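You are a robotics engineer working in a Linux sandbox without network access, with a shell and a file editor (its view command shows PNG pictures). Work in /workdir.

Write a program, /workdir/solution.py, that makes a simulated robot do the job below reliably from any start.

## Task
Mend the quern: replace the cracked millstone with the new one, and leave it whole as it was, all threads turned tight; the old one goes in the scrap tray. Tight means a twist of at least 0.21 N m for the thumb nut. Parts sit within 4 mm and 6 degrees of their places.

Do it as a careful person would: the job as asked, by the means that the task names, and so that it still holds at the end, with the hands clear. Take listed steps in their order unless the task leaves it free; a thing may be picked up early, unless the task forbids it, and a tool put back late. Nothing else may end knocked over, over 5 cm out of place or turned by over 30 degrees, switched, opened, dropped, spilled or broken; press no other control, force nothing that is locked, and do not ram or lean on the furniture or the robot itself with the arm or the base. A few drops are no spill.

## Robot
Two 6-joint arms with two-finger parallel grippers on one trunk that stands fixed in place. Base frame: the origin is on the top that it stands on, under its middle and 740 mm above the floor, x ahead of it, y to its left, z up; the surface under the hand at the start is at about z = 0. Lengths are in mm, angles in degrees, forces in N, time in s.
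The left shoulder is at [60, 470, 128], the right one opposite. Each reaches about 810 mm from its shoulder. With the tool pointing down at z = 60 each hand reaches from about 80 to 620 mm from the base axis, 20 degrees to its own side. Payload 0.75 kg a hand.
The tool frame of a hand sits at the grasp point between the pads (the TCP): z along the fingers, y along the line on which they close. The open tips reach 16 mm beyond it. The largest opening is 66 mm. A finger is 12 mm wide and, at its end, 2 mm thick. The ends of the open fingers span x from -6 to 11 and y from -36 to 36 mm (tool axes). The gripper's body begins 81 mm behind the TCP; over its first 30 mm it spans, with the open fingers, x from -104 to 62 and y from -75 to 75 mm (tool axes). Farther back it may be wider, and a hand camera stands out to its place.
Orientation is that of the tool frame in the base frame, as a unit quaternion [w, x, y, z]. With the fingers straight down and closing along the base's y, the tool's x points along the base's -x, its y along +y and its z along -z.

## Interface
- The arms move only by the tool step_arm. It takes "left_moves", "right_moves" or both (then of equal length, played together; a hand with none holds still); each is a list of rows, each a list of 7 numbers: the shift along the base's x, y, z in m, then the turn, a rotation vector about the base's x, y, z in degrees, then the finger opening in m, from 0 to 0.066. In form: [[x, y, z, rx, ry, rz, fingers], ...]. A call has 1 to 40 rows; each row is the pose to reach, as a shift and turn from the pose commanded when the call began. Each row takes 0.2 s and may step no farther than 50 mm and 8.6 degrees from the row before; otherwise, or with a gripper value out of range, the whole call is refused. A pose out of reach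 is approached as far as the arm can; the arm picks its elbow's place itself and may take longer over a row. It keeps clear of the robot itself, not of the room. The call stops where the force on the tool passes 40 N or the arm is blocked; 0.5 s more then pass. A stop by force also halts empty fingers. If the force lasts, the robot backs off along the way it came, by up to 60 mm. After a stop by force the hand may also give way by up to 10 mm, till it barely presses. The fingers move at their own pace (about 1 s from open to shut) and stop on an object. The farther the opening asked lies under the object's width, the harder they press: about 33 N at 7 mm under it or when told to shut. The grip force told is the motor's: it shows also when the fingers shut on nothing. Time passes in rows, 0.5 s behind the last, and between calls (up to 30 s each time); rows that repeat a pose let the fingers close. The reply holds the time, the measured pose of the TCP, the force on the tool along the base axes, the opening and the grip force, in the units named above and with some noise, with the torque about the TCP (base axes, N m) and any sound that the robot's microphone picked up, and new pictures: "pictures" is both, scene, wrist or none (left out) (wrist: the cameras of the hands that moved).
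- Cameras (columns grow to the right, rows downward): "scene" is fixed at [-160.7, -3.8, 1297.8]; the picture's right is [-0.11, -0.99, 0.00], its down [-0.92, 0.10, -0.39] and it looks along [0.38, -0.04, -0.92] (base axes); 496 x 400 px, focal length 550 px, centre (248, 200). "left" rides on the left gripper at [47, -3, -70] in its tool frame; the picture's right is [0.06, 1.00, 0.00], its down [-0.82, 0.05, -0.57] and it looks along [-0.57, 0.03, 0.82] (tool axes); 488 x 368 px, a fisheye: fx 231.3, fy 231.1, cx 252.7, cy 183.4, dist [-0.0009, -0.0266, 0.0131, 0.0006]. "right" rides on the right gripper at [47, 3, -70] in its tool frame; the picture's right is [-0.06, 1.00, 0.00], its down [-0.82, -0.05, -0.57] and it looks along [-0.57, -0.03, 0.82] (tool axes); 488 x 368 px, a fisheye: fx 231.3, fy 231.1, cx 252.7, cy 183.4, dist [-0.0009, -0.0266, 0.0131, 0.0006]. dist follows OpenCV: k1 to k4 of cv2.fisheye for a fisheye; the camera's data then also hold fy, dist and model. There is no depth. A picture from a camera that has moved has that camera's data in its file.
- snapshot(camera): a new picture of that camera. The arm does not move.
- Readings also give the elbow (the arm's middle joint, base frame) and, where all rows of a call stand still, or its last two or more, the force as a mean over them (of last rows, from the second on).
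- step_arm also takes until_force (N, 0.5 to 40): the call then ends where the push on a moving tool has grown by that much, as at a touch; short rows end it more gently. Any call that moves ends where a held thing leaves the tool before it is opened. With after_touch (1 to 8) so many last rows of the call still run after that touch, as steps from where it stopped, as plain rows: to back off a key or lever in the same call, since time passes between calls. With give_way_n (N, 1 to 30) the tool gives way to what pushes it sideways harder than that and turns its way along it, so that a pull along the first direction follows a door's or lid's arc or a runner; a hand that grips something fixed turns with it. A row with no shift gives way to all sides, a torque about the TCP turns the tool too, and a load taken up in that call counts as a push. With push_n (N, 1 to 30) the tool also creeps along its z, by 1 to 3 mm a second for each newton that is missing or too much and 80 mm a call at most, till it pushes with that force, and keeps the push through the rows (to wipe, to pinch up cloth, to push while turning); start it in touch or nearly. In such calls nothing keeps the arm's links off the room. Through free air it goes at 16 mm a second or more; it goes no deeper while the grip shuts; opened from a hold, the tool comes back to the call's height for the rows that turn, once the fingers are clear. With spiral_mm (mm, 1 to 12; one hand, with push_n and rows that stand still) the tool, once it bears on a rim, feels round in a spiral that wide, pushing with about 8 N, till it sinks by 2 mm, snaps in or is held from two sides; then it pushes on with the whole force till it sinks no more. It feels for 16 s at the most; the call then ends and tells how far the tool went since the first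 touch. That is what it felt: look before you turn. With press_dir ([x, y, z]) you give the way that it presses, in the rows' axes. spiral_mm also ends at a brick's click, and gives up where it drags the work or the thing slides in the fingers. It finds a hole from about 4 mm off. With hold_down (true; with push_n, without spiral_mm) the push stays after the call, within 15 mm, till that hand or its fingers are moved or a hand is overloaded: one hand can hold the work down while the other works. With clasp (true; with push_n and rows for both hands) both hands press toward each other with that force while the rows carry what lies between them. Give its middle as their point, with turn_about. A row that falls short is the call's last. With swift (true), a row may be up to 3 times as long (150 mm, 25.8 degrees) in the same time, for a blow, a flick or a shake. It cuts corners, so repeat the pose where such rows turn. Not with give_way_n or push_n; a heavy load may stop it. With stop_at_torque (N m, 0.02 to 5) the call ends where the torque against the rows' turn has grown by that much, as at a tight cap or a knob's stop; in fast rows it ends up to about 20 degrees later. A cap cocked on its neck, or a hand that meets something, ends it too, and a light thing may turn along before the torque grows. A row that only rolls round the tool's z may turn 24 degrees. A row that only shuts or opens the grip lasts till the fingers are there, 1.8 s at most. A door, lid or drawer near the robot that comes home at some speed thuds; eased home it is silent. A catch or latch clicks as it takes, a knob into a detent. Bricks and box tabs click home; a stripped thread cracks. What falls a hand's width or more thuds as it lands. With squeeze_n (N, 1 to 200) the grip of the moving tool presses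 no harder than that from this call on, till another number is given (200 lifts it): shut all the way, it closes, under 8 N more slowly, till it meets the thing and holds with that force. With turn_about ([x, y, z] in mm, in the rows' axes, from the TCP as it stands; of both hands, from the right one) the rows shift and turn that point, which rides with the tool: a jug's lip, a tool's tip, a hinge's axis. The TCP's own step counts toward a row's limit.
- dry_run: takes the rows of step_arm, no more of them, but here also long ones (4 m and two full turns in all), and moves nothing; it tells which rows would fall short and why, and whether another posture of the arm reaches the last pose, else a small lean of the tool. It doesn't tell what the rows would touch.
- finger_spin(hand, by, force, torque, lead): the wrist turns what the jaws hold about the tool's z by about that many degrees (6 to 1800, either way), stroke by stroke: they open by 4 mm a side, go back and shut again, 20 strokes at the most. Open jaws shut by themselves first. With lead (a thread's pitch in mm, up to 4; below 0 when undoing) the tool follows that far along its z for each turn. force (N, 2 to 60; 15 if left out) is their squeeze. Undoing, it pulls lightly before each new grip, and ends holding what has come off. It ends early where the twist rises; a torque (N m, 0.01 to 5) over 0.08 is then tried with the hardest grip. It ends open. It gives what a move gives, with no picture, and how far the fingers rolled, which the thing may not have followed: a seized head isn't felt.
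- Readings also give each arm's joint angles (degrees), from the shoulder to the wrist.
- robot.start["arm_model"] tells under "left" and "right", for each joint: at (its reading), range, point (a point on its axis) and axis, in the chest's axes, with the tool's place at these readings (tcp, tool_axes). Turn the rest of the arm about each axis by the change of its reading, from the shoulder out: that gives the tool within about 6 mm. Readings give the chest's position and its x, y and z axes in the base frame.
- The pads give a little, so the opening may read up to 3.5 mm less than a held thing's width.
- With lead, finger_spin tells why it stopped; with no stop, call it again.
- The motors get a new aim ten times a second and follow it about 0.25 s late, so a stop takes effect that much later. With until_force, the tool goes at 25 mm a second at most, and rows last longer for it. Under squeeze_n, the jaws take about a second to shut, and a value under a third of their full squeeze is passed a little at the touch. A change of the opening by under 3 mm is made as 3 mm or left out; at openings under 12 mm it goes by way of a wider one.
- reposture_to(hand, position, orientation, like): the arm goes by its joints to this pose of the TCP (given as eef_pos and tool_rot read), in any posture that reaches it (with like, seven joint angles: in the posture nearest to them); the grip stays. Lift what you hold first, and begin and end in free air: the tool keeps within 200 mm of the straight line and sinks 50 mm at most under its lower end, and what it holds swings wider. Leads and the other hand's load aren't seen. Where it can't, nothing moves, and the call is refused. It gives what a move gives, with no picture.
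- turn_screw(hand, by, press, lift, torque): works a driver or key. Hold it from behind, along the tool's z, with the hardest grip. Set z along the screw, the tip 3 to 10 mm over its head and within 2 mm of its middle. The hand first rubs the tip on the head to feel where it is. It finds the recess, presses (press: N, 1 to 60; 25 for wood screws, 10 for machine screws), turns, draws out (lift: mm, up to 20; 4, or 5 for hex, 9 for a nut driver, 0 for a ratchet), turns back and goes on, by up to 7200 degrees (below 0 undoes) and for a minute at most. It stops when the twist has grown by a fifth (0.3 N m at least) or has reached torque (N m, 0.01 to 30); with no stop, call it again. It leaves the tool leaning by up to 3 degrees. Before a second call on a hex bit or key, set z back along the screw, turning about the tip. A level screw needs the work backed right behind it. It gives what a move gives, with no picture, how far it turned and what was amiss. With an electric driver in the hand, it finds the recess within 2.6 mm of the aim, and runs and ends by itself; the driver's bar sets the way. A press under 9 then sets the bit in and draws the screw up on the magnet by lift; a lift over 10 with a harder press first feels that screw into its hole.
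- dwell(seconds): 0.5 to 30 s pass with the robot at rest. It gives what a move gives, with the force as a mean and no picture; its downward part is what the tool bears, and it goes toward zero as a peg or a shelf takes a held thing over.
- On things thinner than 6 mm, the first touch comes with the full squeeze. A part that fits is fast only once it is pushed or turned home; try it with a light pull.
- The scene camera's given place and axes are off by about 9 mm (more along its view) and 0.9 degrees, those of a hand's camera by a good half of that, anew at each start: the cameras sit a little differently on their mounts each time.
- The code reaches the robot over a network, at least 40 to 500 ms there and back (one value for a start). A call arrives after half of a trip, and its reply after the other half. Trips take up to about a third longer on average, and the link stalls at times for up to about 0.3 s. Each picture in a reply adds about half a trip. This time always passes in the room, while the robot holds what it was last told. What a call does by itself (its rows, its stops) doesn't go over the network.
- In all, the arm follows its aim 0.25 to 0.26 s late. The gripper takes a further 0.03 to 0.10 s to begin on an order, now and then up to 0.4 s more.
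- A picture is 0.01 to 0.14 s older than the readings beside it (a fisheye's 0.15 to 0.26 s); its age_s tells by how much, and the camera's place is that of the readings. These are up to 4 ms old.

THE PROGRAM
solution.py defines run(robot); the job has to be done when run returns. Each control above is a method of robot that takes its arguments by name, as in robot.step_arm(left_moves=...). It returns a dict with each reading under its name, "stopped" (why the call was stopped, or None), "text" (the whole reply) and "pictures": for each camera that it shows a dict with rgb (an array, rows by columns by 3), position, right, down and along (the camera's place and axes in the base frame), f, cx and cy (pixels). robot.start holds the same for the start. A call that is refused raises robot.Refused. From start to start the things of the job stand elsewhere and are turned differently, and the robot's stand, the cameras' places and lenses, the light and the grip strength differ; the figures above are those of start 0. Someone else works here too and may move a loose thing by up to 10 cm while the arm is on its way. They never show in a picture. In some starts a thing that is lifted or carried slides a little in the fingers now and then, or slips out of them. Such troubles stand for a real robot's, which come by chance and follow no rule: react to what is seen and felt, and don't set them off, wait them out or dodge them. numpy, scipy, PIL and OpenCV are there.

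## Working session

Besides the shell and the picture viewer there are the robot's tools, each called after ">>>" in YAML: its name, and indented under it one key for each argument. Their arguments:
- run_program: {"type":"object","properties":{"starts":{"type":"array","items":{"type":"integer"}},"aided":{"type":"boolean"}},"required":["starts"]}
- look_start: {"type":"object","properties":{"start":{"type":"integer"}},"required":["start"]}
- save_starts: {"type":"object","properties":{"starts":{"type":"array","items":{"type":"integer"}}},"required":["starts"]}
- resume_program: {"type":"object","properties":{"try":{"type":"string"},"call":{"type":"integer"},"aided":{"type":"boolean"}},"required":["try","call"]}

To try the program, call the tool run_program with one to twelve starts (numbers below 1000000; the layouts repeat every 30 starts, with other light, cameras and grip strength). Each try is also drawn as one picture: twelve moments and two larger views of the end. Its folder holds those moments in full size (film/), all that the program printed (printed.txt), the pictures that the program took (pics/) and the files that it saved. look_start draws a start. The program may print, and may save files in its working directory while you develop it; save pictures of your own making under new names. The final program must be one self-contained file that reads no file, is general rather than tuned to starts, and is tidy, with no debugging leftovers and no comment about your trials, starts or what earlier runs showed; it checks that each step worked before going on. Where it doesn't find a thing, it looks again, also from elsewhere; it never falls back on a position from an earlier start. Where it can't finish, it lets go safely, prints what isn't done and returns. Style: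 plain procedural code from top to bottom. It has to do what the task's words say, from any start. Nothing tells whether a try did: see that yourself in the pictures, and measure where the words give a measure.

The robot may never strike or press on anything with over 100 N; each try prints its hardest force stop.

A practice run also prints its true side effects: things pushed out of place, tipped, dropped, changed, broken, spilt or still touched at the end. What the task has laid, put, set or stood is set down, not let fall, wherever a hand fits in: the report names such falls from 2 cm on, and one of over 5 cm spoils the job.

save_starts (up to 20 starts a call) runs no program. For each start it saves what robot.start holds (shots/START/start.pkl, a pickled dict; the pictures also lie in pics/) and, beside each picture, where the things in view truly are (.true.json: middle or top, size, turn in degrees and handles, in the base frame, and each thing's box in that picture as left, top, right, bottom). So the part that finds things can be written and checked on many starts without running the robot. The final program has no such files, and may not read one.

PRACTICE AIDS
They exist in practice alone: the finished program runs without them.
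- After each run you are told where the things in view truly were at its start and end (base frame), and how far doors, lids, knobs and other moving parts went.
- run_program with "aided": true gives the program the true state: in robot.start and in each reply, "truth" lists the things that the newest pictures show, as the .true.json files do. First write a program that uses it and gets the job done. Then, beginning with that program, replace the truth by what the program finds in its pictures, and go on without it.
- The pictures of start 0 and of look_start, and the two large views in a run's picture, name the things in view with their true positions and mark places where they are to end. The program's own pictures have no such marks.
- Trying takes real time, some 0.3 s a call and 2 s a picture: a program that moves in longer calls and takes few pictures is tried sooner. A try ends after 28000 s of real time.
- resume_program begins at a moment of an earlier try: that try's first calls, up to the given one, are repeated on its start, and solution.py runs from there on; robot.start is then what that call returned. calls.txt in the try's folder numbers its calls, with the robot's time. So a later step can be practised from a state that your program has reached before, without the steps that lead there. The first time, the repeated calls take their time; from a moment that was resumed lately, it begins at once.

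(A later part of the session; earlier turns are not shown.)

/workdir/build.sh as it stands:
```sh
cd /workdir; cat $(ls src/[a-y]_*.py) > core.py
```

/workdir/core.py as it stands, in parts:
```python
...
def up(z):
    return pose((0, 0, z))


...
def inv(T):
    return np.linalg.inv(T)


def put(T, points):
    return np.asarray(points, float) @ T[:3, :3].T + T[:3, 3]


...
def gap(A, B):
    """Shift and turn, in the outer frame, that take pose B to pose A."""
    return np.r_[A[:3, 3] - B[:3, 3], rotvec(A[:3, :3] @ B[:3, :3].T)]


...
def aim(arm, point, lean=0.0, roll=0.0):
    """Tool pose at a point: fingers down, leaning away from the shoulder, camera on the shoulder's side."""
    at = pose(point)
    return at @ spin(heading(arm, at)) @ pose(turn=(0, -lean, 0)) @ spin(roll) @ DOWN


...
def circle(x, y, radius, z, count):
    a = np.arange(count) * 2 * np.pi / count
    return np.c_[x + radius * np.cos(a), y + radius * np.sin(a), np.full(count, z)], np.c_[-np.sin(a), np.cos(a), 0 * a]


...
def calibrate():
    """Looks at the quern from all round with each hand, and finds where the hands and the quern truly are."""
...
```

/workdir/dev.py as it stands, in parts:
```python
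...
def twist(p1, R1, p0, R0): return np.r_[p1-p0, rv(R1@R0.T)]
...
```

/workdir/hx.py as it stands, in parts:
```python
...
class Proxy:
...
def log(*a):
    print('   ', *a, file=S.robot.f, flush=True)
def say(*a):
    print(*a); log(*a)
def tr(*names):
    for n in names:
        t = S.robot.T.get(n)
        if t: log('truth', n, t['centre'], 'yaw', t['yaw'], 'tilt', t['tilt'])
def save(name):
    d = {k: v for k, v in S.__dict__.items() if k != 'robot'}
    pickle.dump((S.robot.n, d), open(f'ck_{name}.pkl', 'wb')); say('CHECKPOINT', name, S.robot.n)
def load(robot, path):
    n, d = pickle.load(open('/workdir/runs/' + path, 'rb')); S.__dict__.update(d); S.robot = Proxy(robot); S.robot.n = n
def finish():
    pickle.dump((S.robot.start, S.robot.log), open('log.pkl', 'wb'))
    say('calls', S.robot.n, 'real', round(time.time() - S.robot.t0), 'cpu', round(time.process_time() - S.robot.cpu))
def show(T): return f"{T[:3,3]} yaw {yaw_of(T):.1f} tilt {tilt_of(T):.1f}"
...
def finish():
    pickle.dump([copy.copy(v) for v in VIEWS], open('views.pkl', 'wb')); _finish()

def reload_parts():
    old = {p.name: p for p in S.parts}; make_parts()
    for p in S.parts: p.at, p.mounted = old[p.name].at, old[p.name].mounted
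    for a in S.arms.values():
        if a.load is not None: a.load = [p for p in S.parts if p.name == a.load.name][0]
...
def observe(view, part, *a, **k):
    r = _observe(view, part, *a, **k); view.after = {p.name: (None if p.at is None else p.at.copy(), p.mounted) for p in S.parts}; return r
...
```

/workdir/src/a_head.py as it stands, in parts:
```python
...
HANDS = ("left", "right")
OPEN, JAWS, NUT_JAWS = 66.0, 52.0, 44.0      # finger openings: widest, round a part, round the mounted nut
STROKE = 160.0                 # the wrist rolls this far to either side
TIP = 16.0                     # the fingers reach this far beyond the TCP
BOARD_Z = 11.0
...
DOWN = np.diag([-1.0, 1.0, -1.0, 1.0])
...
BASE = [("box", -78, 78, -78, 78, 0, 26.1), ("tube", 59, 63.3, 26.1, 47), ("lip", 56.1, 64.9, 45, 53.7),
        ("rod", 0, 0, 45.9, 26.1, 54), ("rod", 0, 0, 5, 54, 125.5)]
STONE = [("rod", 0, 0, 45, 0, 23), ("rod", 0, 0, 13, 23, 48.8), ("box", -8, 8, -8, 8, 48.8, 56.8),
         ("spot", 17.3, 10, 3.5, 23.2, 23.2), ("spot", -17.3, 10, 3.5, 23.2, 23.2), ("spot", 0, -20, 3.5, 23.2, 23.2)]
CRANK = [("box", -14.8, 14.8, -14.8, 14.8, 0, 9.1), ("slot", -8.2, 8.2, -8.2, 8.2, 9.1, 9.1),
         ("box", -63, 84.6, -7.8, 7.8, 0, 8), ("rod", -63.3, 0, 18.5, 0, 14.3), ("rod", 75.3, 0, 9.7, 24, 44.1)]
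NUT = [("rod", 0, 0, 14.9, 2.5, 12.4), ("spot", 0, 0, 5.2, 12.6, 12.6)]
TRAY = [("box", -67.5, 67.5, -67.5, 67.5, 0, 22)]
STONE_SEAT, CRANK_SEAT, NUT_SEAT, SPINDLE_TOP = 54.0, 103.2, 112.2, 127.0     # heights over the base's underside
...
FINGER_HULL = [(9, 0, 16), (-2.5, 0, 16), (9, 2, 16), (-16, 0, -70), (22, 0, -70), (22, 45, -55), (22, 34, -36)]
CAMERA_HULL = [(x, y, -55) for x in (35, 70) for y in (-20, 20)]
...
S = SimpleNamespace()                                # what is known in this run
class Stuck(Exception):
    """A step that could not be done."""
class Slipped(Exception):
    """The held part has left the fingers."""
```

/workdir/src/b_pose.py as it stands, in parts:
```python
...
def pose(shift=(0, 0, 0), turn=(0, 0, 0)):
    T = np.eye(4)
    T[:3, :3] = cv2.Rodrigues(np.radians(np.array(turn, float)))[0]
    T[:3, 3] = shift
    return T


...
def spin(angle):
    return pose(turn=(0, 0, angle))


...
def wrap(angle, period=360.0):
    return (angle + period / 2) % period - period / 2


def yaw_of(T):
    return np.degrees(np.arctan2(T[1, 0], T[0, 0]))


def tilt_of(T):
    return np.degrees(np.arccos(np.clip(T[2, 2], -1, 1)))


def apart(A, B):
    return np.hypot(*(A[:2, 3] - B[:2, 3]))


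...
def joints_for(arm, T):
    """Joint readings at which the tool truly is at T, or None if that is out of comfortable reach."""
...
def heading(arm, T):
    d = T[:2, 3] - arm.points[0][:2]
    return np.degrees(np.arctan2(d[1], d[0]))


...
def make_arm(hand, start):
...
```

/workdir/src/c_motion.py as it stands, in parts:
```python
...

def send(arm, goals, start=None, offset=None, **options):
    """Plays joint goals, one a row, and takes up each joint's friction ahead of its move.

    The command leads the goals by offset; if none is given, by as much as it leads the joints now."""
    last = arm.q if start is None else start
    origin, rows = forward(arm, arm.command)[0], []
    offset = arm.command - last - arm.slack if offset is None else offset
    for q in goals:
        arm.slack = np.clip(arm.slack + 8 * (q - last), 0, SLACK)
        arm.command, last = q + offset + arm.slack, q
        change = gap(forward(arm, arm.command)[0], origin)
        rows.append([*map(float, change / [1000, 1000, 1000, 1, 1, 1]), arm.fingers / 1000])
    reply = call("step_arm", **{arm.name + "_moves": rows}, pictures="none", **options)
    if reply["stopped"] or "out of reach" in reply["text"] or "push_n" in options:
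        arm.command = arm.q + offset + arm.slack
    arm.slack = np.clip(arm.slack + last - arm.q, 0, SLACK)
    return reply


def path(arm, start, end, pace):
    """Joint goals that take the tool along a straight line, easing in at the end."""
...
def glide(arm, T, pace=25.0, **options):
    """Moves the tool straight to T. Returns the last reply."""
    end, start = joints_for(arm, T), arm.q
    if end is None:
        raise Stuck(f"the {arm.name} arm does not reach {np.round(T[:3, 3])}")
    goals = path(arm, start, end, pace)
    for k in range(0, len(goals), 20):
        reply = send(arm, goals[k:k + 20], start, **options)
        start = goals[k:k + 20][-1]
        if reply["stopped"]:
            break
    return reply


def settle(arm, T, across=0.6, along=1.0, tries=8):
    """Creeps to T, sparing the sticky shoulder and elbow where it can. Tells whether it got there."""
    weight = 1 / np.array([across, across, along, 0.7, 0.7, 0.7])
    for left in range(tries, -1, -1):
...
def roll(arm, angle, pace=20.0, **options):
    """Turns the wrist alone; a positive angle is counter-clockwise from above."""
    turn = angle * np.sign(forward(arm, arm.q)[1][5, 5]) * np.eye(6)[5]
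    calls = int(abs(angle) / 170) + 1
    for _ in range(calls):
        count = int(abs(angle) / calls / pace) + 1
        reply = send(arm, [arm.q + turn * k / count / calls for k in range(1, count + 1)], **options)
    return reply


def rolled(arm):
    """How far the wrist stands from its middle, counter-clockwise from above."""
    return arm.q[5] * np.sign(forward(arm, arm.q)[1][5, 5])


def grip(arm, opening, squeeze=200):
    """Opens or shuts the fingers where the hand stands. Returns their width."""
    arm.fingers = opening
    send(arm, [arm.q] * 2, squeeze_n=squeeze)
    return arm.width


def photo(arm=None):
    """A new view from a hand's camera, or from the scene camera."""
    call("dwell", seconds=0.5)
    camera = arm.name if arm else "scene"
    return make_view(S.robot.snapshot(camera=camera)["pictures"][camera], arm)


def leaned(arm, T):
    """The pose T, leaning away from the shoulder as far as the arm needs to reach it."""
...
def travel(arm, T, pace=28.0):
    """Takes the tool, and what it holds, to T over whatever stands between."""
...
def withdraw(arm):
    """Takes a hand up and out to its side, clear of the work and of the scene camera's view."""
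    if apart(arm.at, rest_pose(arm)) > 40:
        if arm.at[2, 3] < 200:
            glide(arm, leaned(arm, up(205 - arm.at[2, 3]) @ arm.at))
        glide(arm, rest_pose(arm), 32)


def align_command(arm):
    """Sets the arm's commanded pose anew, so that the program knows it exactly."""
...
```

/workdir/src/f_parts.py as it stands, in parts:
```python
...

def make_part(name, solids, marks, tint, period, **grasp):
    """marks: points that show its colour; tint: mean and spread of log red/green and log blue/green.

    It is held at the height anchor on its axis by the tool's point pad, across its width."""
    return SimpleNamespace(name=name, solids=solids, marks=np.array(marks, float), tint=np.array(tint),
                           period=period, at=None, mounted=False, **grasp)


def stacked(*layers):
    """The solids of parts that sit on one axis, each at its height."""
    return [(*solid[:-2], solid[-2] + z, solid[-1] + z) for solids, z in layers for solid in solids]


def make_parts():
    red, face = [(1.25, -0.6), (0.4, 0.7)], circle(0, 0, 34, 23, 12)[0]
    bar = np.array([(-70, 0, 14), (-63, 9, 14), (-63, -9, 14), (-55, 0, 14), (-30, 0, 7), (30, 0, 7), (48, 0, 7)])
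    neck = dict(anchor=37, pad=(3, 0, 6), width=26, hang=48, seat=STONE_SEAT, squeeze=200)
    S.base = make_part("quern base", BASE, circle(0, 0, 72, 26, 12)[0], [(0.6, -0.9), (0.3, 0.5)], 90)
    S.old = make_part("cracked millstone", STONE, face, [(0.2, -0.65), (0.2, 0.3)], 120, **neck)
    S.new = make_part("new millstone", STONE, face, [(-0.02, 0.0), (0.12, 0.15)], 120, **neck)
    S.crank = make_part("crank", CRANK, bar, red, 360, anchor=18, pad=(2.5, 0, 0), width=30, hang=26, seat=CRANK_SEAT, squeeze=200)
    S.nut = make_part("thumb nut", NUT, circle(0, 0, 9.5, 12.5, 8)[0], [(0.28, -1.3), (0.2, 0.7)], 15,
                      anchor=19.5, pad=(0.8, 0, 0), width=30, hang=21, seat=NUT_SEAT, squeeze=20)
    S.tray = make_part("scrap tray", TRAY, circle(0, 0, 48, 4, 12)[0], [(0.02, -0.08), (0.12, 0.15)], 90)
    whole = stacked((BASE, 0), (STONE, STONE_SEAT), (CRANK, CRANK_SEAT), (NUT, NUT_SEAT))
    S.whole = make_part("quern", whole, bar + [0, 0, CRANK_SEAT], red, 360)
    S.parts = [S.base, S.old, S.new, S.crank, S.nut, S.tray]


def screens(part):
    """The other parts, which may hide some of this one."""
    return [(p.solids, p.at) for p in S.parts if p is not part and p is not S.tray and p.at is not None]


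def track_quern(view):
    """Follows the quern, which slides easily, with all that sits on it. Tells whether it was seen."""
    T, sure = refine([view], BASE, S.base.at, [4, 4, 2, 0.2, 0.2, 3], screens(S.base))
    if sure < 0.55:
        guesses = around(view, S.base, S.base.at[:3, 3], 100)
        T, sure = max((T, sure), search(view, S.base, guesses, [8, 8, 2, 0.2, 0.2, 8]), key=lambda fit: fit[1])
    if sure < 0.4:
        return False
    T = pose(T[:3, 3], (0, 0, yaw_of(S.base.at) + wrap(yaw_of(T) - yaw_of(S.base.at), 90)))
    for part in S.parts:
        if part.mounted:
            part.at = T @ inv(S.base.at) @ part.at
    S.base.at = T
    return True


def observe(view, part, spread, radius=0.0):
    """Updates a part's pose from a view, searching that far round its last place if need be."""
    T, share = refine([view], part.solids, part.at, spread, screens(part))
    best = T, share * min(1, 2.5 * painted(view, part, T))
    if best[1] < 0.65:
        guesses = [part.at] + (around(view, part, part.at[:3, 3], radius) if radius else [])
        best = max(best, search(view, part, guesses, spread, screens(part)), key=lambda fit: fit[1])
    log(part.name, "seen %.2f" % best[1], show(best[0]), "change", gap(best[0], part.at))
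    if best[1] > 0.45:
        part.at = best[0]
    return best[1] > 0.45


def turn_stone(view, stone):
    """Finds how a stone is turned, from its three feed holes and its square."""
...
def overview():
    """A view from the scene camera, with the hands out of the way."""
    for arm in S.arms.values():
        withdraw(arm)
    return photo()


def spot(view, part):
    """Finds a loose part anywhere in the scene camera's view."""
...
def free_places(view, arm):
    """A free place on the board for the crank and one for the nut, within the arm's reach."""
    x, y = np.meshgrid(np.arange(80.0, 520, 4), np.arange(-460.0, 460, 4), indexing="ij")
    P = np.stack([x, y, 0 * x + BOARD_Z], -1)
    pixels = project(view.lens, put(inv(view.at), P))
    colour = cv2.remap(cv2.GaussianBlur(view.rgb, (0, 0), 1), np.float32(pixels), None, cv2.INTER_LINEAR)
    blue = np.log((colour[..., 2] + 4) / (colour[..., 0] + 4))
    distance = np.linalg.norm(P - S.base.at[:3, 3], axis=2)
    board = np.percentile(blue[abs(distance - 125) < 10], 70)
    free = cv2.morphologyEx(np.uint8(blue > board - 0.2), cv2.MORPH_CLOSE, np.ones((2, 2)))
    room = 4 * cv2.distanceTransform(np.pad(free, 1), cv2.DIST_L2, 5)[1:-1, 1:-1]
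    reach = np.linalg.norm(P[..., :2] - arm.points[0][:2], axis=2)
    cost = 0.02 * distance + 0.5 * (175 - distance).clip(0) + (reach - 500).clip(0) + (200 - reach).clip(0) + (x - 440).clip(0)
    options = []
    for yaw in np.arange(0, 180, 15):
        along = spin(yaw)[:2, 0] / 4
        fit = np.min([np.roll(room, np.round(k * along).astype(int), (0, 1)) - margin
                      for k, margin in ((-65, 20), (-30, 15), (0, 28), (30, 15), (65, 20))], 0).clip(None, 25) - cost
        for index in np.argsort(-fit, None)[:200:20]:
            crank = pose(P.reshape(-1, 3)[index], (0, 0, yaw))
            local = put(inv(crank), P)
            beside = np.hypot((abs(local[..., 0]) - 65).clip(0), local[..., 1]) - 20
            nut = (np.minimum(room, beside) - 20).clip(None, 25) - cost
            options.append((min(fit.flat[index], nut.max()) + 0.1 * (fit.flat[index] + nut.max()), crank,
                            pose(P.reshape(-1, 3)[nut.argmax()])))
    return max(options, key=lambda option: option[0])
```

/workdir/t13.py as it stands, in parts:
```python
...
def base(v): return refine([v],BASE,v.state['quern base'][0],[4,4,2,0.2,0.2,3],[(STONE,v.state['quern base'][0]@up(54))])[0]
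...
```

View /workdir/v/a.png

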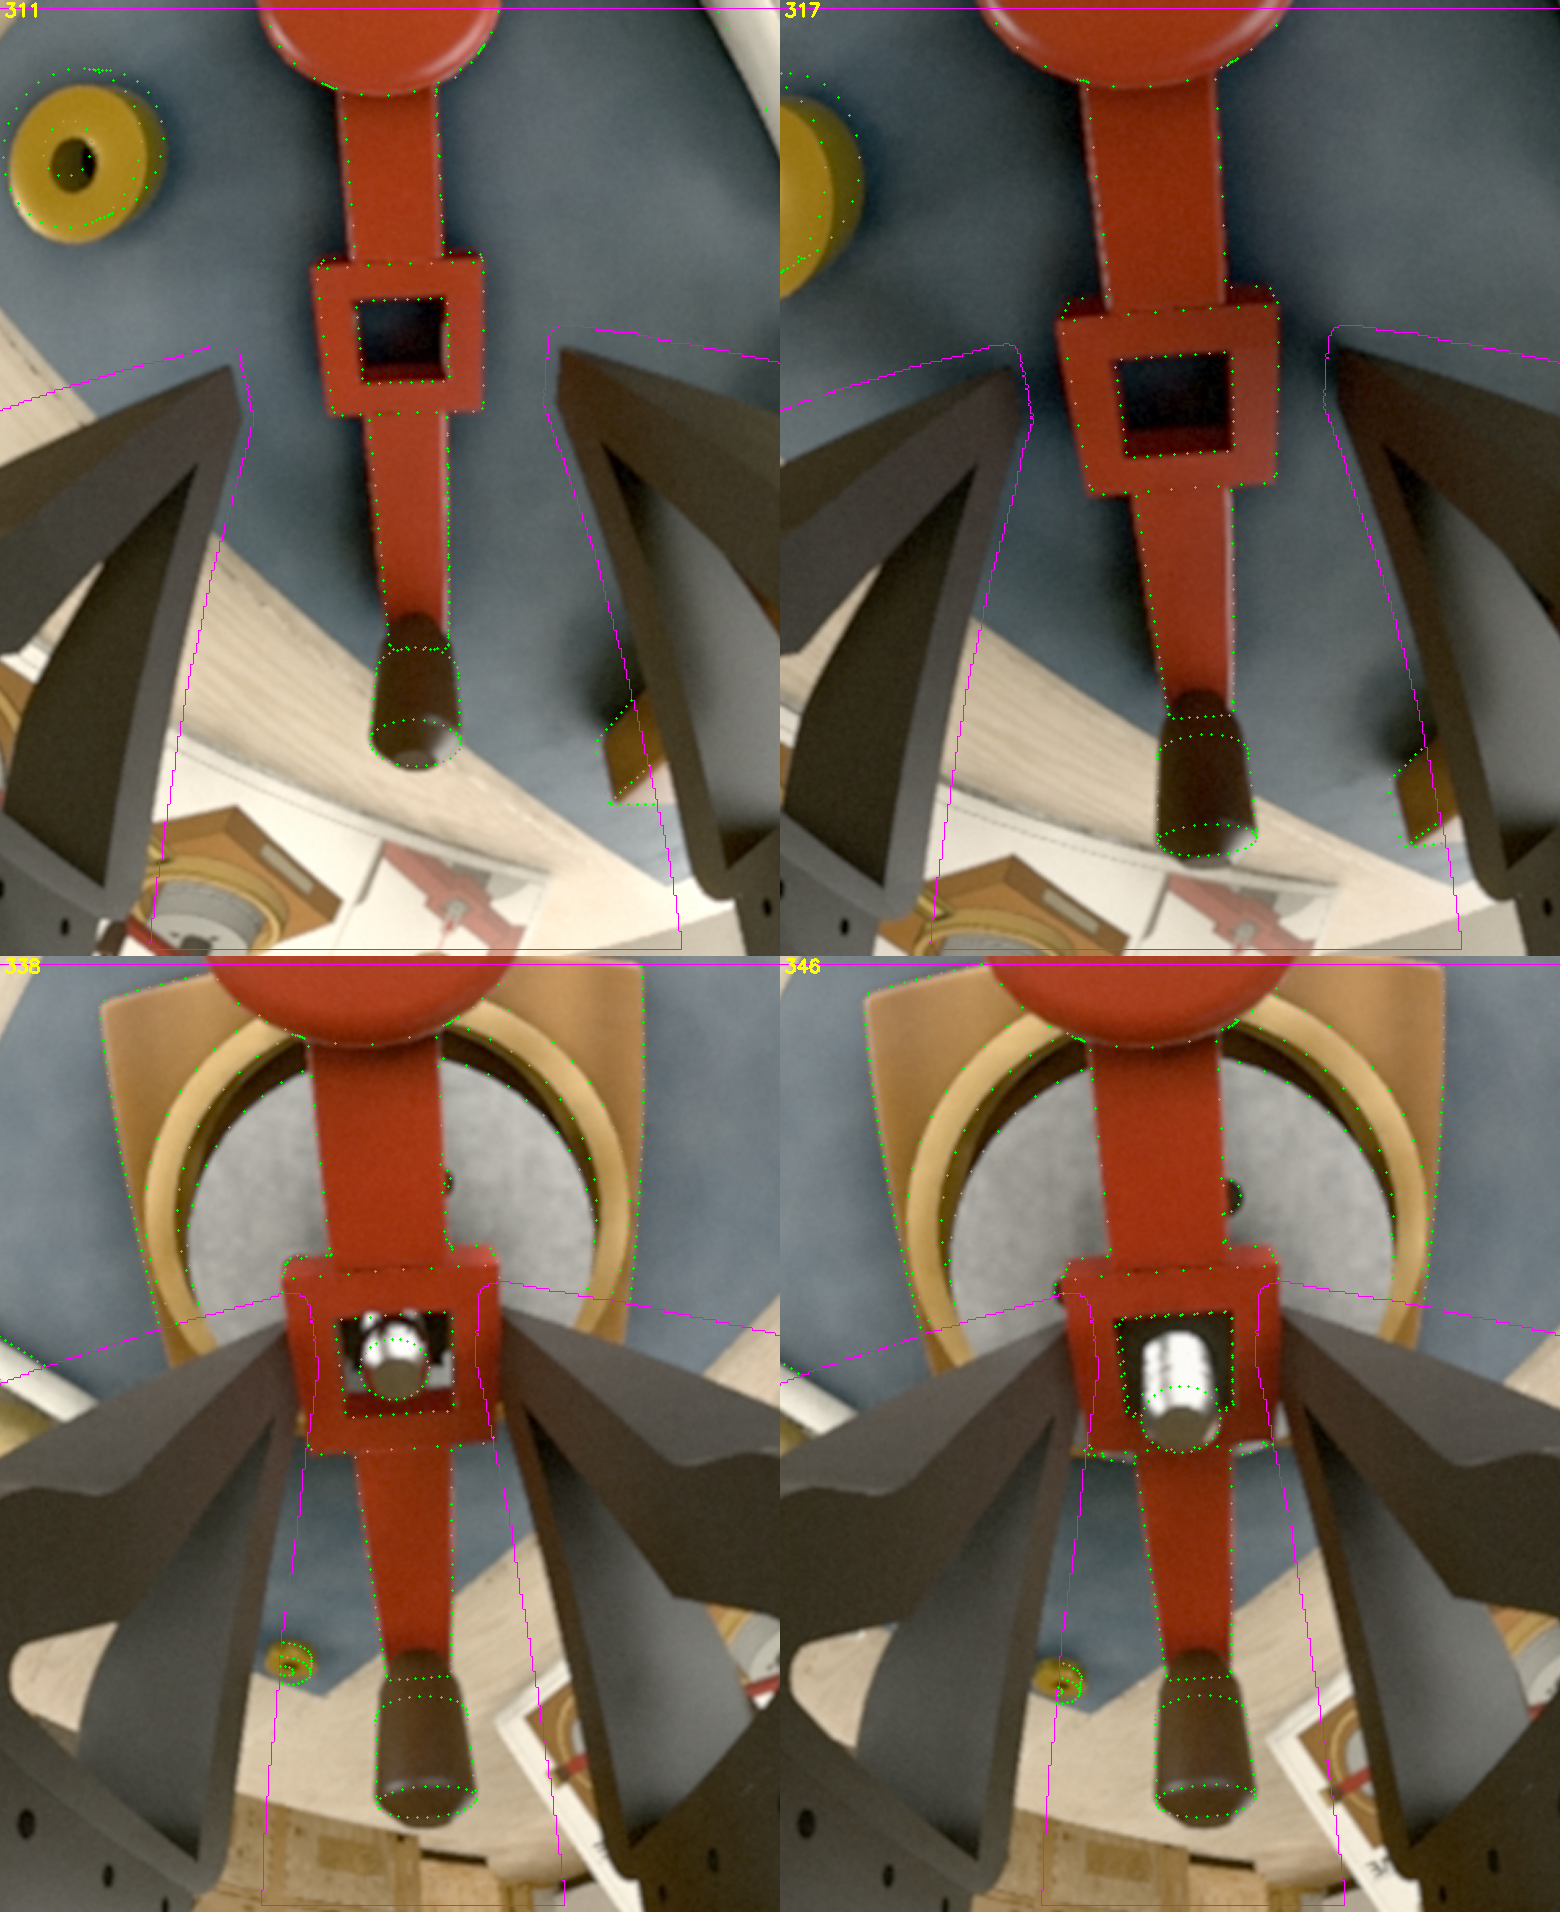

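```bash
cd /workdir && export OMP_NUM_THREADS=1 && cat > src/g_hands.py <<'EOF'
# ---------------------------------------------------------------- choosing a hold

def hold_of(part, turn, lean=0.0):
    """The tool's pose in the part's frame when it holds the part."""
    return up(part.anchor) @ spin(turn) @ pose(turn=(0, -lean, 0)) @ DOWN @ pose(-np.array(part.pad, float))


def clearance(T, part):
    """The least distance between the open hand at T and the things that stand round a part."""
    body = [(x, y, -81) for x in np.linspace(-104, 62, 12) for y in np.linspace(-75, 75, 11)]
    fingers = (np.array(FINGER_HULL, float) + [0, JAWS / 2, 0])[3:]
    P, least = put(T, np.vstack([body, CAMERA_HULL, fingers, fingers * [1, -1, 1]])), 99.0
    for solids, place in screens(part):
        x, y, z = put(inv(place), P).T
        for kind, *size in solids:
            if kind in ("box", "slot"):
                aside = np.hypot(x - x.clip(*size[:2]), y - y.clip(*size[2:4]))
            else:
                aside = np.hypot(x - size[0], y - size[1]) - size[2] if len(size) == 5 else np.hypot(x, y) - size[1]
            least = min(least, np.hypot(aside.clip(0), (z - size[-1]).clip(0)).min())
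    return least


def over_spindle(at):
    """How far a part at this pose has to rise to be clear of the spindle."""
    return max(0.0, S.base.at[2, 3] + SPINDLE_TOP - at[2, 3]) if apart(at, S.base.at) < 20 else 0.0


def awkwardness(arm, part, hold, places):
    """How ill a hold suits the places of a part; infinite if the arm does not reach them with some to spare."""
    wrist = 0.0
    for at in places[::-1]:
        outward = spin(heading(arm, at))[:3, 0] * part.spare
        for T in (pose(outward) @ up(max(25, over_spindle(at) + 16)) @ at @ hold, at @ hold):
            q = joints_for(arm, T)
            if q is None:
                return np.inf
            wrist = max(wrist, abs(q[5]))
    room = min(clearance(at @ hold, part) for at in places)
    return 10 * max(0, 20 - room) + 0.1 * wrist + 2 * max(0, wrist - 140)


def choose_hold(arm, part, goal):
    """The most upright hold in which the arm can take the part from where it is to the goal."""
    turns = (0, 180) if part is S.crank else range(0, 360, 15)
    for lean in range(0, 40, 4):
        options = [(hold_of(part, turn, side * lean), 30 * (side < 0) + 20 * (part is S.crank and turn > 0))
                   for turn in turns for side in ((1, -1) if lean else (1,))]
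        costs = [awkwardness(arm, part, hold, [part.at, goal]) + extra for hold, extra in options]
        if min(costs) < np.inf:
            return options[np.argmin(costs)][0]
    raise Stuck(f"the {arm.name} arm cannot carry the {part.name} to its place")


def swung(arm, part, place):
    """The part's pose at a place if the arm only swings it there."""
    return pose(place[:3, 3], (0, 0, yaw_of(part.at) + heading(arm, place) - heading(arm, part.at)))


def best_turn(arm, place, angles):
    """The place, turned by that one of the angles which suits the held part best."""
    return min((place @ spin(angle) for angle in angles), key=lambda at: awkwardness(arm, arm.load, inv(arm.held), [at]))


# ---------------------------------------------------------------- picking and placing

def holds(arm, part):
    return part.width - 4 < arm.width < part.width + 2


def height_of(part):
    """How far a part stands above its seat on the quern."""
    return part.at[2, 3] - S.base.at[2, 3] - part.seat


def look_at(arm, part, radius=0.0):
    """Updates a part's pose, and the quern's if the part sits on it, from the hand's camera."""
    view = photo(arm)
    if part.mounted:
        if not track_quern(view):
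            return False
        part.at = pose((*S.base.at[:2, 3], part.at[2, 3]), (0, 0, yaw_of(part.at)))
        return observe(view, part, [0.7, 0.7, 3, 0.3, 0.3, 4])
    seen = observe(view, part, [15, 15, 3, part.wobble, part.wobble, 15], radius)
    if seen and part is S.new and radius:
        turn_stone(view, part)
    return seen


def find_again(part):
    """Looks for a lost part with the scene camera."""
    for _ in range(3):
        view = overview()
        if track_quern(view) if part.mounted else spot(view, part):
            return
    raise Stuck(f"the {part.name} was not found")


def close_in(arm, part, hold):
    """Brings the open fingers round the part by sight. Tells whether they got there."""
    for _ in range(4):
        settle(arm, part.at @ hold, 0.9, 1.3, 5)
        if not look_at(arm, part):
            return False
        error = gap(part.at @ hold, arm.at)
        if np.hypot(*error[:2]) < 1.4 and abs(error[2]) < 2 and np.linalg.norm(error[3:]) < 2.5:
            return True
        if np.linalg.norm(error) > 10:
            break
    return False


def take(arm, part):
    arm.load, arm.held, part.mounted = part, inv(arm.at) @ part.at, False


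def pick(arm, part, place):
    """Finds the part with the hand's camera and grips it in a way that suits the goal which place() gives."""
    for _ in range(6):
        arm.fingers, expected = JAWS, part.at
        travel(arm, leaned(arm, up(45 if part.mounted else 85) @ part.at @ choose_hold(arm, part, place())))
        if not look_at(arm, part, 120):
            find_again(part)
            continue
        if apart(part.at, expected) > 25:
            continue
        hold, expected = choose_hold(arm, part, place()), part.at
        if np.linalg.norm(gap(part.at @ hold, arm.at)[3:]) > 25:
            glide(arm, leaned(arm, up(45 if part.mounted else 85) @ part.at @ hold))
        glide(arm, up(25) @ part.at @ hold, 15)
        if not look_at(arm, part, 10) or np.linalg.norm(gap(part.at, expected)) > 15:
            continue
        glide(arm, part.at @ hold, 8)
        if close_in(arm, part, hold):
            grip(arm, 0, part.squeeze)
            if holds(arm, part):
                return take(arm, part)
            grip(arm, JAWS)
        glide(arm, leaned(arm, up(40) @ arm.at), 15)
    raise Stuck(f"the {part.name} could not be gripped")


def check_load(arm, view=None):
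    """Makes sure that the hand still holds its part and, from a view, finds how it sits in the fingers."""
    part = arm.load
    if not holds(arm, part):
        arm.load = None
        raise Slipped(part.name)
    if view is None:
        return
    about = arm.at @ pose((0, 0, 10))
    slid = [up(-drop) @ about @ pose(turn=(0, tip, 0)) @ inv(about) @ part.at for drop in (0, 4, 8) for tip in (0, -7, 7)]
    if observe(view, part, [2, 2, 2, part.wobble, part.wobble, 3], guesses=slid):
        arm.held = inv(arm.at) @ part.at


def lift(arm, height=20.0):
    """Raises the held part straight up, step by step, till it is clear of its support."""
    start, height = arm.at, max(height, over_spindle(arm.load.at) + 8)
    for _ in range(16):
        risen = arm.at[2, 3] - start[2, 3]
        if risen > height:
            return check_load(arm, photo(arm))
        glide(arm, leaned(arm, up(min(risen + (10 if risen < 3 else 20), height + 6)) @ start), 6)
        check_load(arm)
    raise Stuck(f"the {arm.load.name} does not lift")


def lower(arm, goal, depth):
    """Lowers the held part to the goal, and that far past it. Tells whether it came to bear on something."""
    T, free, lag, eased = goal @ inv(arm.held), None, 0.0, lead(arm)
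    for _ in range(40):
        above = arm.at[2, 3] - T[2, 3]
        if above < -depth:
            break
        stride = np.clip(0.7 * (above - 5), 3, 20)
        glide(arm, up(above - stride) @ T, max(4, stride / 3))
        check_load(arm)
        sunk = above - (arm.at[2, 3] - T[2, 3])
        lag = lag + stride - sunk if sunk < 0.4 * stride else 0.0
        if lag > 7 or free is not None and arm.force[2] > free + 6.5:
            send(arm, [arm.q] * 2, offset=eased)
            return True
        if not lag:
            free, eased = arm.force[2] if free is None else (free + arm.force[2]) / 2, lead(arm)
    return False


def release(arm):
    """Opens the fingers and takes them up off the part."""
    arm.load = None
    grip(arm, JAWS)
    glide(arm, leaned(arm, up(45) @ arm.at), 15)


def set_down(arm, goal):
    """Stands the held part on a level place. Tells whether it did; if something is in the way, it keeps it."""
    part = arm.load
    travel(arm, up(30) @ goal @ inv(arm.held))
    check_load(arm, photo(arm))
    for _ in range(2):
        lower(arm, goal, 15)
        check_load(arm, photo(arm))
        if part.at[2, 3] < goal[2, 3] + 8:
            release(arm)
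            return look_at(arm, part, 40)
    lift(arm, 30)
    return False


# ---------------------------------------------------------------- onto the spindle

def seat_of(part):
    """Where a part belongs on the quern as that stands now."""
    if part is S.crank:
        turn = wrap(yaw_of(S.new.at) - yaw_of(S.base.at), 90)
        return pose((*S.new.at[:2, 3], S.base.at[2, 3] + CRANK_SEAT), (0, 0, yaw_of(S.base.at) + turn))
    return S.base.at @ up(part.seat) @ spin(yaw_of(part.at) - yaw_of(S.base.at) if part is S.nut else 0)


def regard(arm):
    """Finds from one picture how the held part sits in the fingers and where the quern stands."""
    view = photo(arm)
    check_load(arm, view)
    seen = track_quern(view, arm.load is not S.new or apart(S.new.at, S.base.at) > 40)
    if seen and arm.load is S.crank:
        observe(view, S.new, [0.7, 0.7, 0.3, 0.3, 0.3, 0.5])
    return seen


def survey_seat(arm):
    """Looks past the held part at the quern, then brings the part over the spindle."""
    part = arm.load
    for _ in range(4):
        T, expected = up(SPINDLE_TOP - part.seat + 14) @ seat_of(part) @ inv(arm.held), S.base.at
        if part is S.nut:
            T = aim(arm, T[:3, 3])
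        aside = T[:3, 0] * [-70, -70, 0] * (part is S.new)
        travel(arm, leaned(arm, pose(aside) @ T))
        if not regard(arm):
            track_quern(overview())
        elif apart(S.base.at, expected) < 15:
            return glide(arm, up(SPINDLE_TOP - part.seat + 14) @ seat_of(part) @ inv(arm.held), 15)
    raise Stuck("the quern was not found")


def hover(arm, height, across):
    """Holds the part that high over its seat, in line with the spindle, by sight."""
    part = arm.load
    for _ in range(4):
        settle(arm, up(height) @ seat_of(part) @ inv(arm.held), across, 2.0, 6)
        regard(arm)
        error = gap(up(height) @ seat_of(part), part.at)
        log("hover", error)
        if np.hypot(*error[:2]) < 1.5 * across and np.linalg.norm(error[3:]) < 1.5:
            return


def feel(arm):
    """Lets the robot feel for the fit with a small spiral, pressing straight down."""
    send(arm, [arm.q] * 2, push_n=5, spiral_mm=3, press_dir=[0, 0, -1])
    check_load(arm)


def slip_on(arm):
    """Slips the held part down the spindle till it rests. Tells whether it got there."""
    part = arm.load
    tip, passed = SPINDLE_TOP - part.seat, (part.catch + max(part.rest, part.catch - 10)) / 2
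    if part.catch < tip - 5:
        hover(arm, tip + 6, 1.0)
        lower(arm, up(part.catch + 8) @ seat_of(part), 0)
    hover(arm, part.catch + 6, 0.6)
    for attempt in range(3):
        bears = lower(arm, up(part.catch) @ seat_of(part), 12)
        if not bears:
            lower(arm, up(part.rest) @ seat_of(part), 12)
        regard(arm)
        log("slip_on", attempt, bears, height_of(part)); tr("millstone", "quern crank", "thumb nut", "quern base")
        if height_of(part) < part.rest + 3.2:
            return True
        if height_of(part) > passed and attempt < 2:
            feel(arm)
    return False


def mount(arm):
    """Puts the held part on the spindle. Tells whether it sits there; if it does not fit, the hand keeps it."""
    part = arm.load
    survey_seat(arm)
    if part is S.nut:
        align_command(arm)
        roll(arm, STROKE - rolled(arm))
    if not slip_on(arm):
        lift(arm, 5)
        return False
    arm.load, part.mounted = None, True
    if part is S.nut:
        roll(arm, -STROKE - rolled(arm), 12, stop_at_torque=SEATED)
        grip(arm, NUT_JAWS)
    else:
        release(arm)
    part.at = up(part.rest) @ seat_of(part) if part is not S.new else pose(seat_of(part)[:3, 3], (0, 0, yaw_of(part.at)))
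    part.mounted = look_at(arm, part) and abs(height_of(part) - part.rest) < 4
    return part.mounted


# ---------------------------------------------------------------- the thread

def nut_hold(arm):
    """The hold on the mounted nut with the wrist as it stands."""
    return inv(S.nut.at) @ pose(S.nut.at[:3, 3]) @ hold_of(S.nut, yaw_of(arm.at) + 180)


def grip_nut(arm, wrist, squeeze):
    """Rolls the open hand to that wrist angle and grips the nut on the spindle."""
    arm.fingers = NUT_JAWS
    for _ in range(6):
        above = up(25) @ S.nut.at @ nut_hold(arm)
        if apart(arm.at, above) > 6:
            travel(arm, aim(arm, above[:3, 3]))
            align_command(arm)
            if not look_at(arm, S.nut):
                find_again(S.nut)
            continue
        if abs(wrist - rolled(arm)) > 5:
            roll(arm, wrist - rolled(arm))
        if close_in(arm, S.nut, nut_hold(arm)):
            grip(arm, 0, squeeze)
            if holds(arm, S.nut):
                return
            grip(arm, NUT_JAWS)
        glide(arm, up(25) @ arm.at, 15)
        if not look_at(arm, S.nut):
            find_again(S.nut)
    raise Stuck("the thumb nut could not be gripped")


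def unscrew(arm):
    """Undoes the nut stroke by stroke till a light pull takes it off the thread. The hand keeps it."""
    for _ in range(14):
        grip_nut(arm, -STROKE, S.nut.squeeze)
        height, held = height_of(S.nut), inv(arm.at) @ S.nut.at
        roll(arm, STROKE - rolled(arm))
        log("stroke from", height); tr("thumb nut", "quern base")
        if height > S.nut.rest - 2 and holds(arm, S.nut):
            here = arm.at
            glide(arm, up(10) @ here, 4)
            if arm.at[2, 3] - here[2, 3] > 1.5:
                S.nut.at = arm.at @ held
                return take(arm, S.nut)
            glide(arm, here, 8)
        grip(arm, NUT_JAWS)
    raise Stuck("the thumb nut does not come off")


def pull_tight(arm):
    """Turns the seated nut on by small steps. Tells whether it has borne the full twist."""
    for _ in range(20):
        if not holds(arm, S.nut) or rolled(arm) < -STROKE - 6:
            break
        if arm.twist > TIGHT:
            return True
        roll(arm, -1.5)
    return False


def screw_down(arm):
    """Turns the nut down stroke by stroke, and tight."""
    for _ in range(16):
        seated = height_of(S.nut) < 1.2
        grip_nut(arm, STROKE / 2 if seated else STROKE, 200 if height_of(S.nut) < 3.5 else S.nut.squeeze)
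        height = height_of(S.nut)
        if height > S.nut.rest - 1:
            glide(arm, up(-3) @ arm.at, 4)
        stopped = roll(arm, -STROKE - rolled(arm), 5 if height < 3.2 else 20, stop_at_torque=SEATED)["stopped"]
        tight = stopped and height < 3.2 and pull_tight(arm)
        log("stroke from", height, stopped, tight, arm.twist); tr("thumb nut", "quern base")
        grip(arm, NUT_JAWS)
        if stopped:
            glide(arm, up(22) @ arm.at, 15)
            align_command(arm)
            if look_at(arm, S.nut) and tight and height_of(S.nut) < 2:
                return
    raise Stuck("the thumb nut does not go tight")


EOF
cat > src/h_job.py <<'EOF'
# ---------------------------------------------------------------- the job

def prepare(robot):
    """Calibrates the arms and finds the quern, the new stone and the tray."""
    S.robot, S.scene_fix = robot, np.eye(4)
    make_parts()
    S.arms = {hand: make_arm(hand, robot.start) for hand in HANDS}
    for arm in S.arms.values():
        withdraw(arm)
        align_command(arm)
    calibrate()
    for part in (S.old, S.crank, S.nut):
        part.at, part.mounted = S.base.at @ up(part.seat), True
    find_again(S.new)
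    find_again(S.tray)


def nearest_arm(part):
    return min(S.arms.values(), key=lambda arm: apart(pose(arm.points[0]), part.at))


def work_with(arm):
    for other in S.arms.values():
        if other is not arm:
            withdraw(other)


def fetch_fallen(arm, part):
    """Finds a part that has left the fingers: on the spindle, or loose."""
    print(f"The {part.name} slipped out of the fingers; looking for it.")
    grip(arm, JAWS)
    fell, part.mounted = part.at, over_spindle(part.at) > 0 or apart(part.at, S.base.at) < 20
    glide(arm, leaned(arm, up(30) @ arm.at), 15)
    if part.mounted:
        part.at = pose(put(S.base.at, (0, 0, part.seat + part.rest)), (0, 0, yaw_of(fell)))
        part.mounted = look_at(arm, part)
    if not part.mounted:
        part.at = pose((*fell[:2, 3], BOARD_Z), (0, 0, yaw_of(fell)))
        if not look_at(arm, part, 120):
            find_again(part)


def shift(arm, part, place, deliver):
    """Takes a part to the goal that place() gives and deliver() reaches; fetches it again if that fails."""
    work_with(arm)
    for _ in range(6):
        try:
            if arm.load is None:
                pick(arm, part, place)
                lift(arm)
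            elif over_spindle(part.at) > 0:
                lift(arm)
            if deliver(arm):
                return
            if arm.load is None:
                fetch_fallen(arm, part)
        except Slipped:
            fetch_fallen(arm, part)
    raise Stuck(f"the {part.name} could not be put in its place")


def park(arm, part, place):
    """Lays the crank or the nut aside on the board."""
    def deliver(arm):
        nonlocal place
        if set_down(arm, best_turn(arm, place, range(0, 360, 180 if part is S.crank else 15))):
            return True
        place = free_places(overview(), arm)[part is S.nut]
        return False

    def goal():
        near = swung(arm, part, place)
        return near if part is S.nut else place @ spin(180 * (abs(wrap(yaw_of(near) - yaw_of(place))) > 90))

    shift(arm, part, goal, deliver)


def in_tray():
    x, y, z = put(inv(S.tray.at), S.old.at[:3, 3])
    return max(abs(x), abs(y)) < 24 and z < 12 and tilt_of(S.old.at) < 10


def scrap(arm):
    """Looks past the held stone for the tray and stands the stone in it."""
    for _ in range(4):
        T, expected = up(75) @ swung(arm, S.old, S.tray.at) @ inv(arm.held), S.tray.at
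        travel(arm, leaned(arm, pose(T[:3, 0] * [-85, -85, 0]) @ T))
        view = photo(arm)
        check_load(arm, view)
        if not observe(view, S.tray, [15, 15, 2, 0.3, 0.3, 15], 120):
            find_again(S.tray)
        elif apart(S.tray.at, expected) < 30:
            break
    if not set_down(arm, best_turn(arm, S.tray.at @ up(4), range(0, 360, 15))):
        return False
    return look_at(arm, S.tray, 120) and in_tray()


def take_off_nut():
    arm = nearest_arm(S.base)
    S.crank_place, nut_place = free_places(overview(), arm)
    unscrew(arm)
    park(arm, S.nut, nut_place)


def take_off_crank():
    park(nearest_arm(S.base), S.crank, S.crank_place)


def scrap_old_stone():
    arm = nearest_arm(S.tray)
    shift(arm, S.old, lambda: swung(arm, S.old, S.tray.at @ up(4)), scrap)


def fit_new_stone():
    shift(nearest_arm(S.new), S.new, lambda: seat_of(S.new), mount)


def fit_crank():
    shift(nearest_arm(S.base), S.crank, lambda: seat_of(S.crank), mount)


def fit_nut():
    arm = nearest_arm(S.base)
    shift(arm, S.nut, lambda: swung(arm, S.nut, seat_of(S.nut)), mount)
    screw_down(arm)


def let_go():
    """Sets down whatever a hand still holds and takes both hands clear."""
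    for arm in S.arms.values():
        try:
            if arm.load is not None:
                lower(arm, pose((*arm.load.at[:2, 3], BOARD_Z), (0, 0, yaw_of(arm.load.at))), 20)
        except (Stuck, Slipped, S.robot.Refused):
            print(f"The {arm.name} hand could not set its load down.")
        arm.load = None
        grip(arm, JAWS)
        withdraw(arm)


STEPS = [("take off the thumb nut", take_off_nut), ("take off the crank", take_off_crank),
         ("put the cracked stone in the scrap tray", scrap_old_stone), ("fit the new stone", fit_new_stone),
         ("fit the crank", fit_crank), ("fit and tighten the thumb nut", fit_nut)]


def run(robot):
    done = 0
    try:
        prepare(robot)
        for _, action in STEPS:
            action()
            done += 1
        print("The quern is mended.")
    except (Stuck, robot.Refused) as trouble:
        print(f"Stopped: {trouble}. Not done: " + "; ".join(name for name, _ in STEPS[done:]) + ".")
    let_go()
EOF
python3 - <<'EOF'
p='/workdir/src/a_head.py'; s=open(p).read()
s=s.replace('TIP = 16.0','SEATED, TIGHT = 0.15, 0.36     # N m: the twist that ends a stroke, and the one that the nut is given\nTIP = 16.0')
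open(p,'w').write(s)
p='/workdir/src/c_motion.py'; s=open(p).read()
s=s.replace('''def send(arm, goals''','''def lead(arm):
    """How far the command leads the joints, friction aside."""
    return arm.command - arm.q - arm.slack


def send(arm, goals''')
s=s.replace('''    offset = arm.command - last - arm.slack if offset is None else offset
''','''    offset = lead(arm) + arm.q - last if offset is None else offset
''')
s=s.replace('''    calls = int(abs(angle) / 170) + 1
    for _ in range(calls):
        count = int(abs(angle) / calls / pace) + 1
        reply = send(arm, [arm.q + turn * k / count / calls for k in range(1, count + 1)], **options)
''','''    calls = int(abs(angle) / 170) + 1
    for _ in range(calls):
        count = int(abs(angle) / calls / pace) + 1
        reply = send(arm, [arm.q + turn * k / count / calls for k in range(1, count + 1)], **options)
        if reply["stopped"]:
            break
''')
s=s.replace('''        if reply["stopped"]:
            break
    return reply


def settle''','''        if reply["stopped"]:
            break
    if arm.load is not None:
        check_load(arm)
    return reply


def settle''')
open(p,'w').write(s)

p='/workdir/src/f_parts.py'; s=open(p).read()
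a=s.index('def make_part('); b=s.index('def stacked')
s=s[:a]+'''def make_part(name, solids, marks, tint, period, **handling):
    """marks: points that show its colour; tint: mean and spread of log red/green and log blue/green.

    It is held at the height anchor on its axis by the tool's point pad, across its width, and then hangs
    so far below the TCP. Going onto the spindle, it may catch and should rest so high over its seat."""
    return SimpleNamespace(name=name, solids=solids, marks=np.array(marks, float), tint=np.array(tint),
                           period=period, at=None, mounted=False, **handling)


'''+s[b:]
a=s.index('    neck = dict('); b=s.index('    whole = stacked')
s=s[:a]+'''    stone = dict(anchor=37, pad=(3, 0, 6), width=26, hang=48, squeeze=200, spare=15, wobble=4,
                 seat=STONE_SEAT, catch=SPINDLE_TOP - STONE_SEAT, rest=0)
    S.base = make_part("quern base", BASE, circle(0, 0, 72, 26, 12)[0], [(0.6, -0.9), (0.3, 0.5)], 90)
    S.old = make_part("cracked millstone", STONE, face, [(0.2, -0.65), (0.2, 0.3)], 120, **stone)
    S.new = make_part("new millstone", STONE, face, [(-0.02, 0.0), (0.12, 0.15)], 120, **stone)
    S.crank = make_part("crank", CRANK, bar, red, 360, anchor=18.5, pad=(2.5, 0, 0), width=30, hang=26, squeeze=200,
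                        spare=10, wobble=2, seat=CRANK_SEAT, catch=8, rest=0)
    S.nut = make_part("thumb nut", NUT, circle(0, 0, 9.5, 12.5, 8)[0], [(0.28, -1.3), (0.2, 0.7)], 15,
                      anchor=20, pad=(0.8, 0, 0), width=30, hang=21, squeeze=20, spare=0, wobble=0.6,
                      seat=NUT_SEAT, catch=SPINDLE_TOP - NUT_SEAT, rest=8.3)
    S.tray = make_part("scrap tray", TRAY, circle(0, 0, 54, 4, 12)[0], [(0.02, -0.08), (0.12, 0.15)], 90, wobble=0.3)
'''+s[b:]
s=s.replace('def track_quern(view):','def track_quern(view, anywhere=True):').replace('''    if sure < 0.55:
        guesses''','''    log("quern seen %.2f" % sure, show(T))
    if sure < 0.55 and anywhere:
        guesses''')
s=s.replace('''def observe(view, part, spread, radius=0.0):
    """Updates a part's pose from a view, searching that far round its last place if need be."""''','''def observe(view, part, spread, radius=0.0, guesses=()):
    """Updates a part's pose from a view; if need be, it searches that far round and near the guesses."""''')
s=s.replace('guesses = [part.at] + (around','guesses = [part.at, *guesses] + (around')
s=s.replace('''    return max(options, key=lambda option: option[0])
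''','''    return max(options, key=lambda option: option[0])[1:]
''')
open(p,'w').write(s)
EOF
sh build.sh
cat > solution.py <<'EOF'
import sys; sys.path.insert(0, '/workdir')
from hx import *
def run(robot):
    devrun(robot)
EOF
cat >> hx.py <<'EOF'

ALL = ('quern base', 'millstone', 'cracked millstone', 'quern crank', 'thumb nut', 'scrap tray')
def devrun(robot, ck=None, first=0, before=None):
    try:
        if ck:
            load(robot, ck); reload_parts()
            if before: before()
        else:
            prepare(Proxy(robot)); log([(a.offsets, a.mount[:3, 3]) for a in S.arms.values()], show(S.base.at)); tr(*ALL); save('0')
        for k, (name, action) in enumerate(STEPS):
            if k >= first:
                action(); tr(*ALL); save(str(k + 1))
        say('mended')
        let_go()
    finally:
        finish()
EOF
python3 -c "import hx"
```

```text
(no output)
```

>>> run_program:
  starts: [1,5]
  aided: true

```text
start 1: the program ran to its end; ended at 734 s after 499 calls; force stops 0; side effects: none; picture: runs/018_start1/film.png
truly, at the start (base frame, mm): quern base middle [320.0, 42.0, 75.0], turned -73.0 degrees; millstone middle [151.0, 163.0, 40.0], turned 151.0 degrees; quern crank middle [318.0, 49.0, 140.0], turned -73.0 degrees; thumb nut middle [317.0, 51.0, 130.0], turned -73.0 degrees; cracked millstone middle [317.0, 51.0, 94.0], turned -73.0 degrees; scrap top [209.0, -151.0, 15.0], turned -94.0 degrees; quern board middle [293.0, 36.0, 6.0], turned -94.0 degrees; scrap tray middle [209.0, -151.0, 22.0], turned -94.0 degrees; quern leaflet middle [655.0, 30.0, 133.0], turned -87.0 degrees
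truly, at the end (base frame, mm): quern base middle [317.0, 43.0, 75.0], turned -74.0 degrees; millstone middle [315.0, 52.0, 94.0], turned -74.0 degrees; quern crank middle [316.0, 50.0, 139.0], turned -75.0 degrees; thumb nut middle [315.0, 52.0, 130.0], turned -61.0 degrees; cracked millstone middle [207.0, -154.0, 44.0], turned 130.0 degrees; scrap top [209.0, -151.0, 15.0], turned -94.0 degrees; scrap tray middle [209.0, -151.0, 22.0], turned -94.0 degrees
CHECKPOINT 0 76
CHECKPOINT 1 181
CHECKPOINT 2 216
CHECKPOINT 3 263
CHECKPOINT 4 319
CHECKPOINT 5 372
CHECKPOINT 6 494
mended
calls 499 real 973 cpu 37

start 5: the program crashed; ended at 435 s after 238 calls; force stops 0; side effects: none; picture: runs/018_start5/film.png
truly, at the start (base frame, mm): quern base middle [355.0, -53.0, 75.0], turned -75.0 degrees; millstone middle [177.0, 177.0, 40.0], turned 9.0 degrees; quern crank middle [354.0, -46.0, 140.0], turned -75.0 degrees; thumb nut middle [353.0, -44.0, 130.0], turned -75.0 degrees; cracked millstone middle [353.0, -44.0, 94.0], turned -75.0 degrees; scrap top [268.0, -263.0, 15.0], turned -88.0 degrees; scrap tray middle [268.0, -263.0, 22.0], turned -88.0 degrees; quern board middle [330.0, -67.0, 6.0], turned -88.0 degrees; quern leaflet middle [666.0, 65.0, 133.0], turned -91.0 degrees
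truly, at the end (base frame, mm): quern base middle [350.0, -52.0, 75.0], turned -71.0 degrees; millstone middle [177.0, 177.0, 40.0], turned 9.0 degrees; quern crank middle [348.0, -45.0, 140.0], turned -71.0 degrees; thumb nut middle [230.0, -150.0, 18.0], turned -136.0 degrees; cracked millstone middle [347.0, -43.0, 94.0], turned -71.0 degrees; scrap top [268.0, -263.0, 15.0], turned -88.0 degrees; quern board middle [330.0, -67.0, 6.0], turned -88.0 degrees; scrap tray middle [268.0, -263.0, 22.0], turned -88.0 degrees; quern leaflet middle [666.0, 65.0, 133.0], turned -91.0 degrees
CHECKPOINT 0 76
CHECKPOINT 1 184
calls 238 real 524 cpu 28
Traceback (most recent call last):
  File "solution.py", line 4, in run
    devrun(robot)
    ~~~~~~^^^^^^^
  File "/workdir/hx.py", line 88, in devrun
    action(); tr(*ALL); save(str(k + 1))
    ~~~~~~^^
  File "/workdir/core.py", line 1344, in take_off_crank
    park(nearest_arm(S.base), S.crank, S.crank_place)
    ~~~~^^^^^^^^^^^^^^^^^^^^^^^^^^^^^^^^^^^^^^^^^^^^^
  File "/workdir/core.py", line 1312, in park
    shift(arm, part, goal, deliver)
    ~~~~~^^^^^^^^^^^^^^^^^^^^^^^^^^
  File "/workdir/core.py", line 1286, in shift
    pick(arm, part, place)
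    ~~~~^^^^^^^^^^^^^^^^^^
  File "/workdir/core.py", line 991, in pick
    raise Stuck(f"the {part.name} could not be gripped")
core.Stuck: the crank could not be gripped
```

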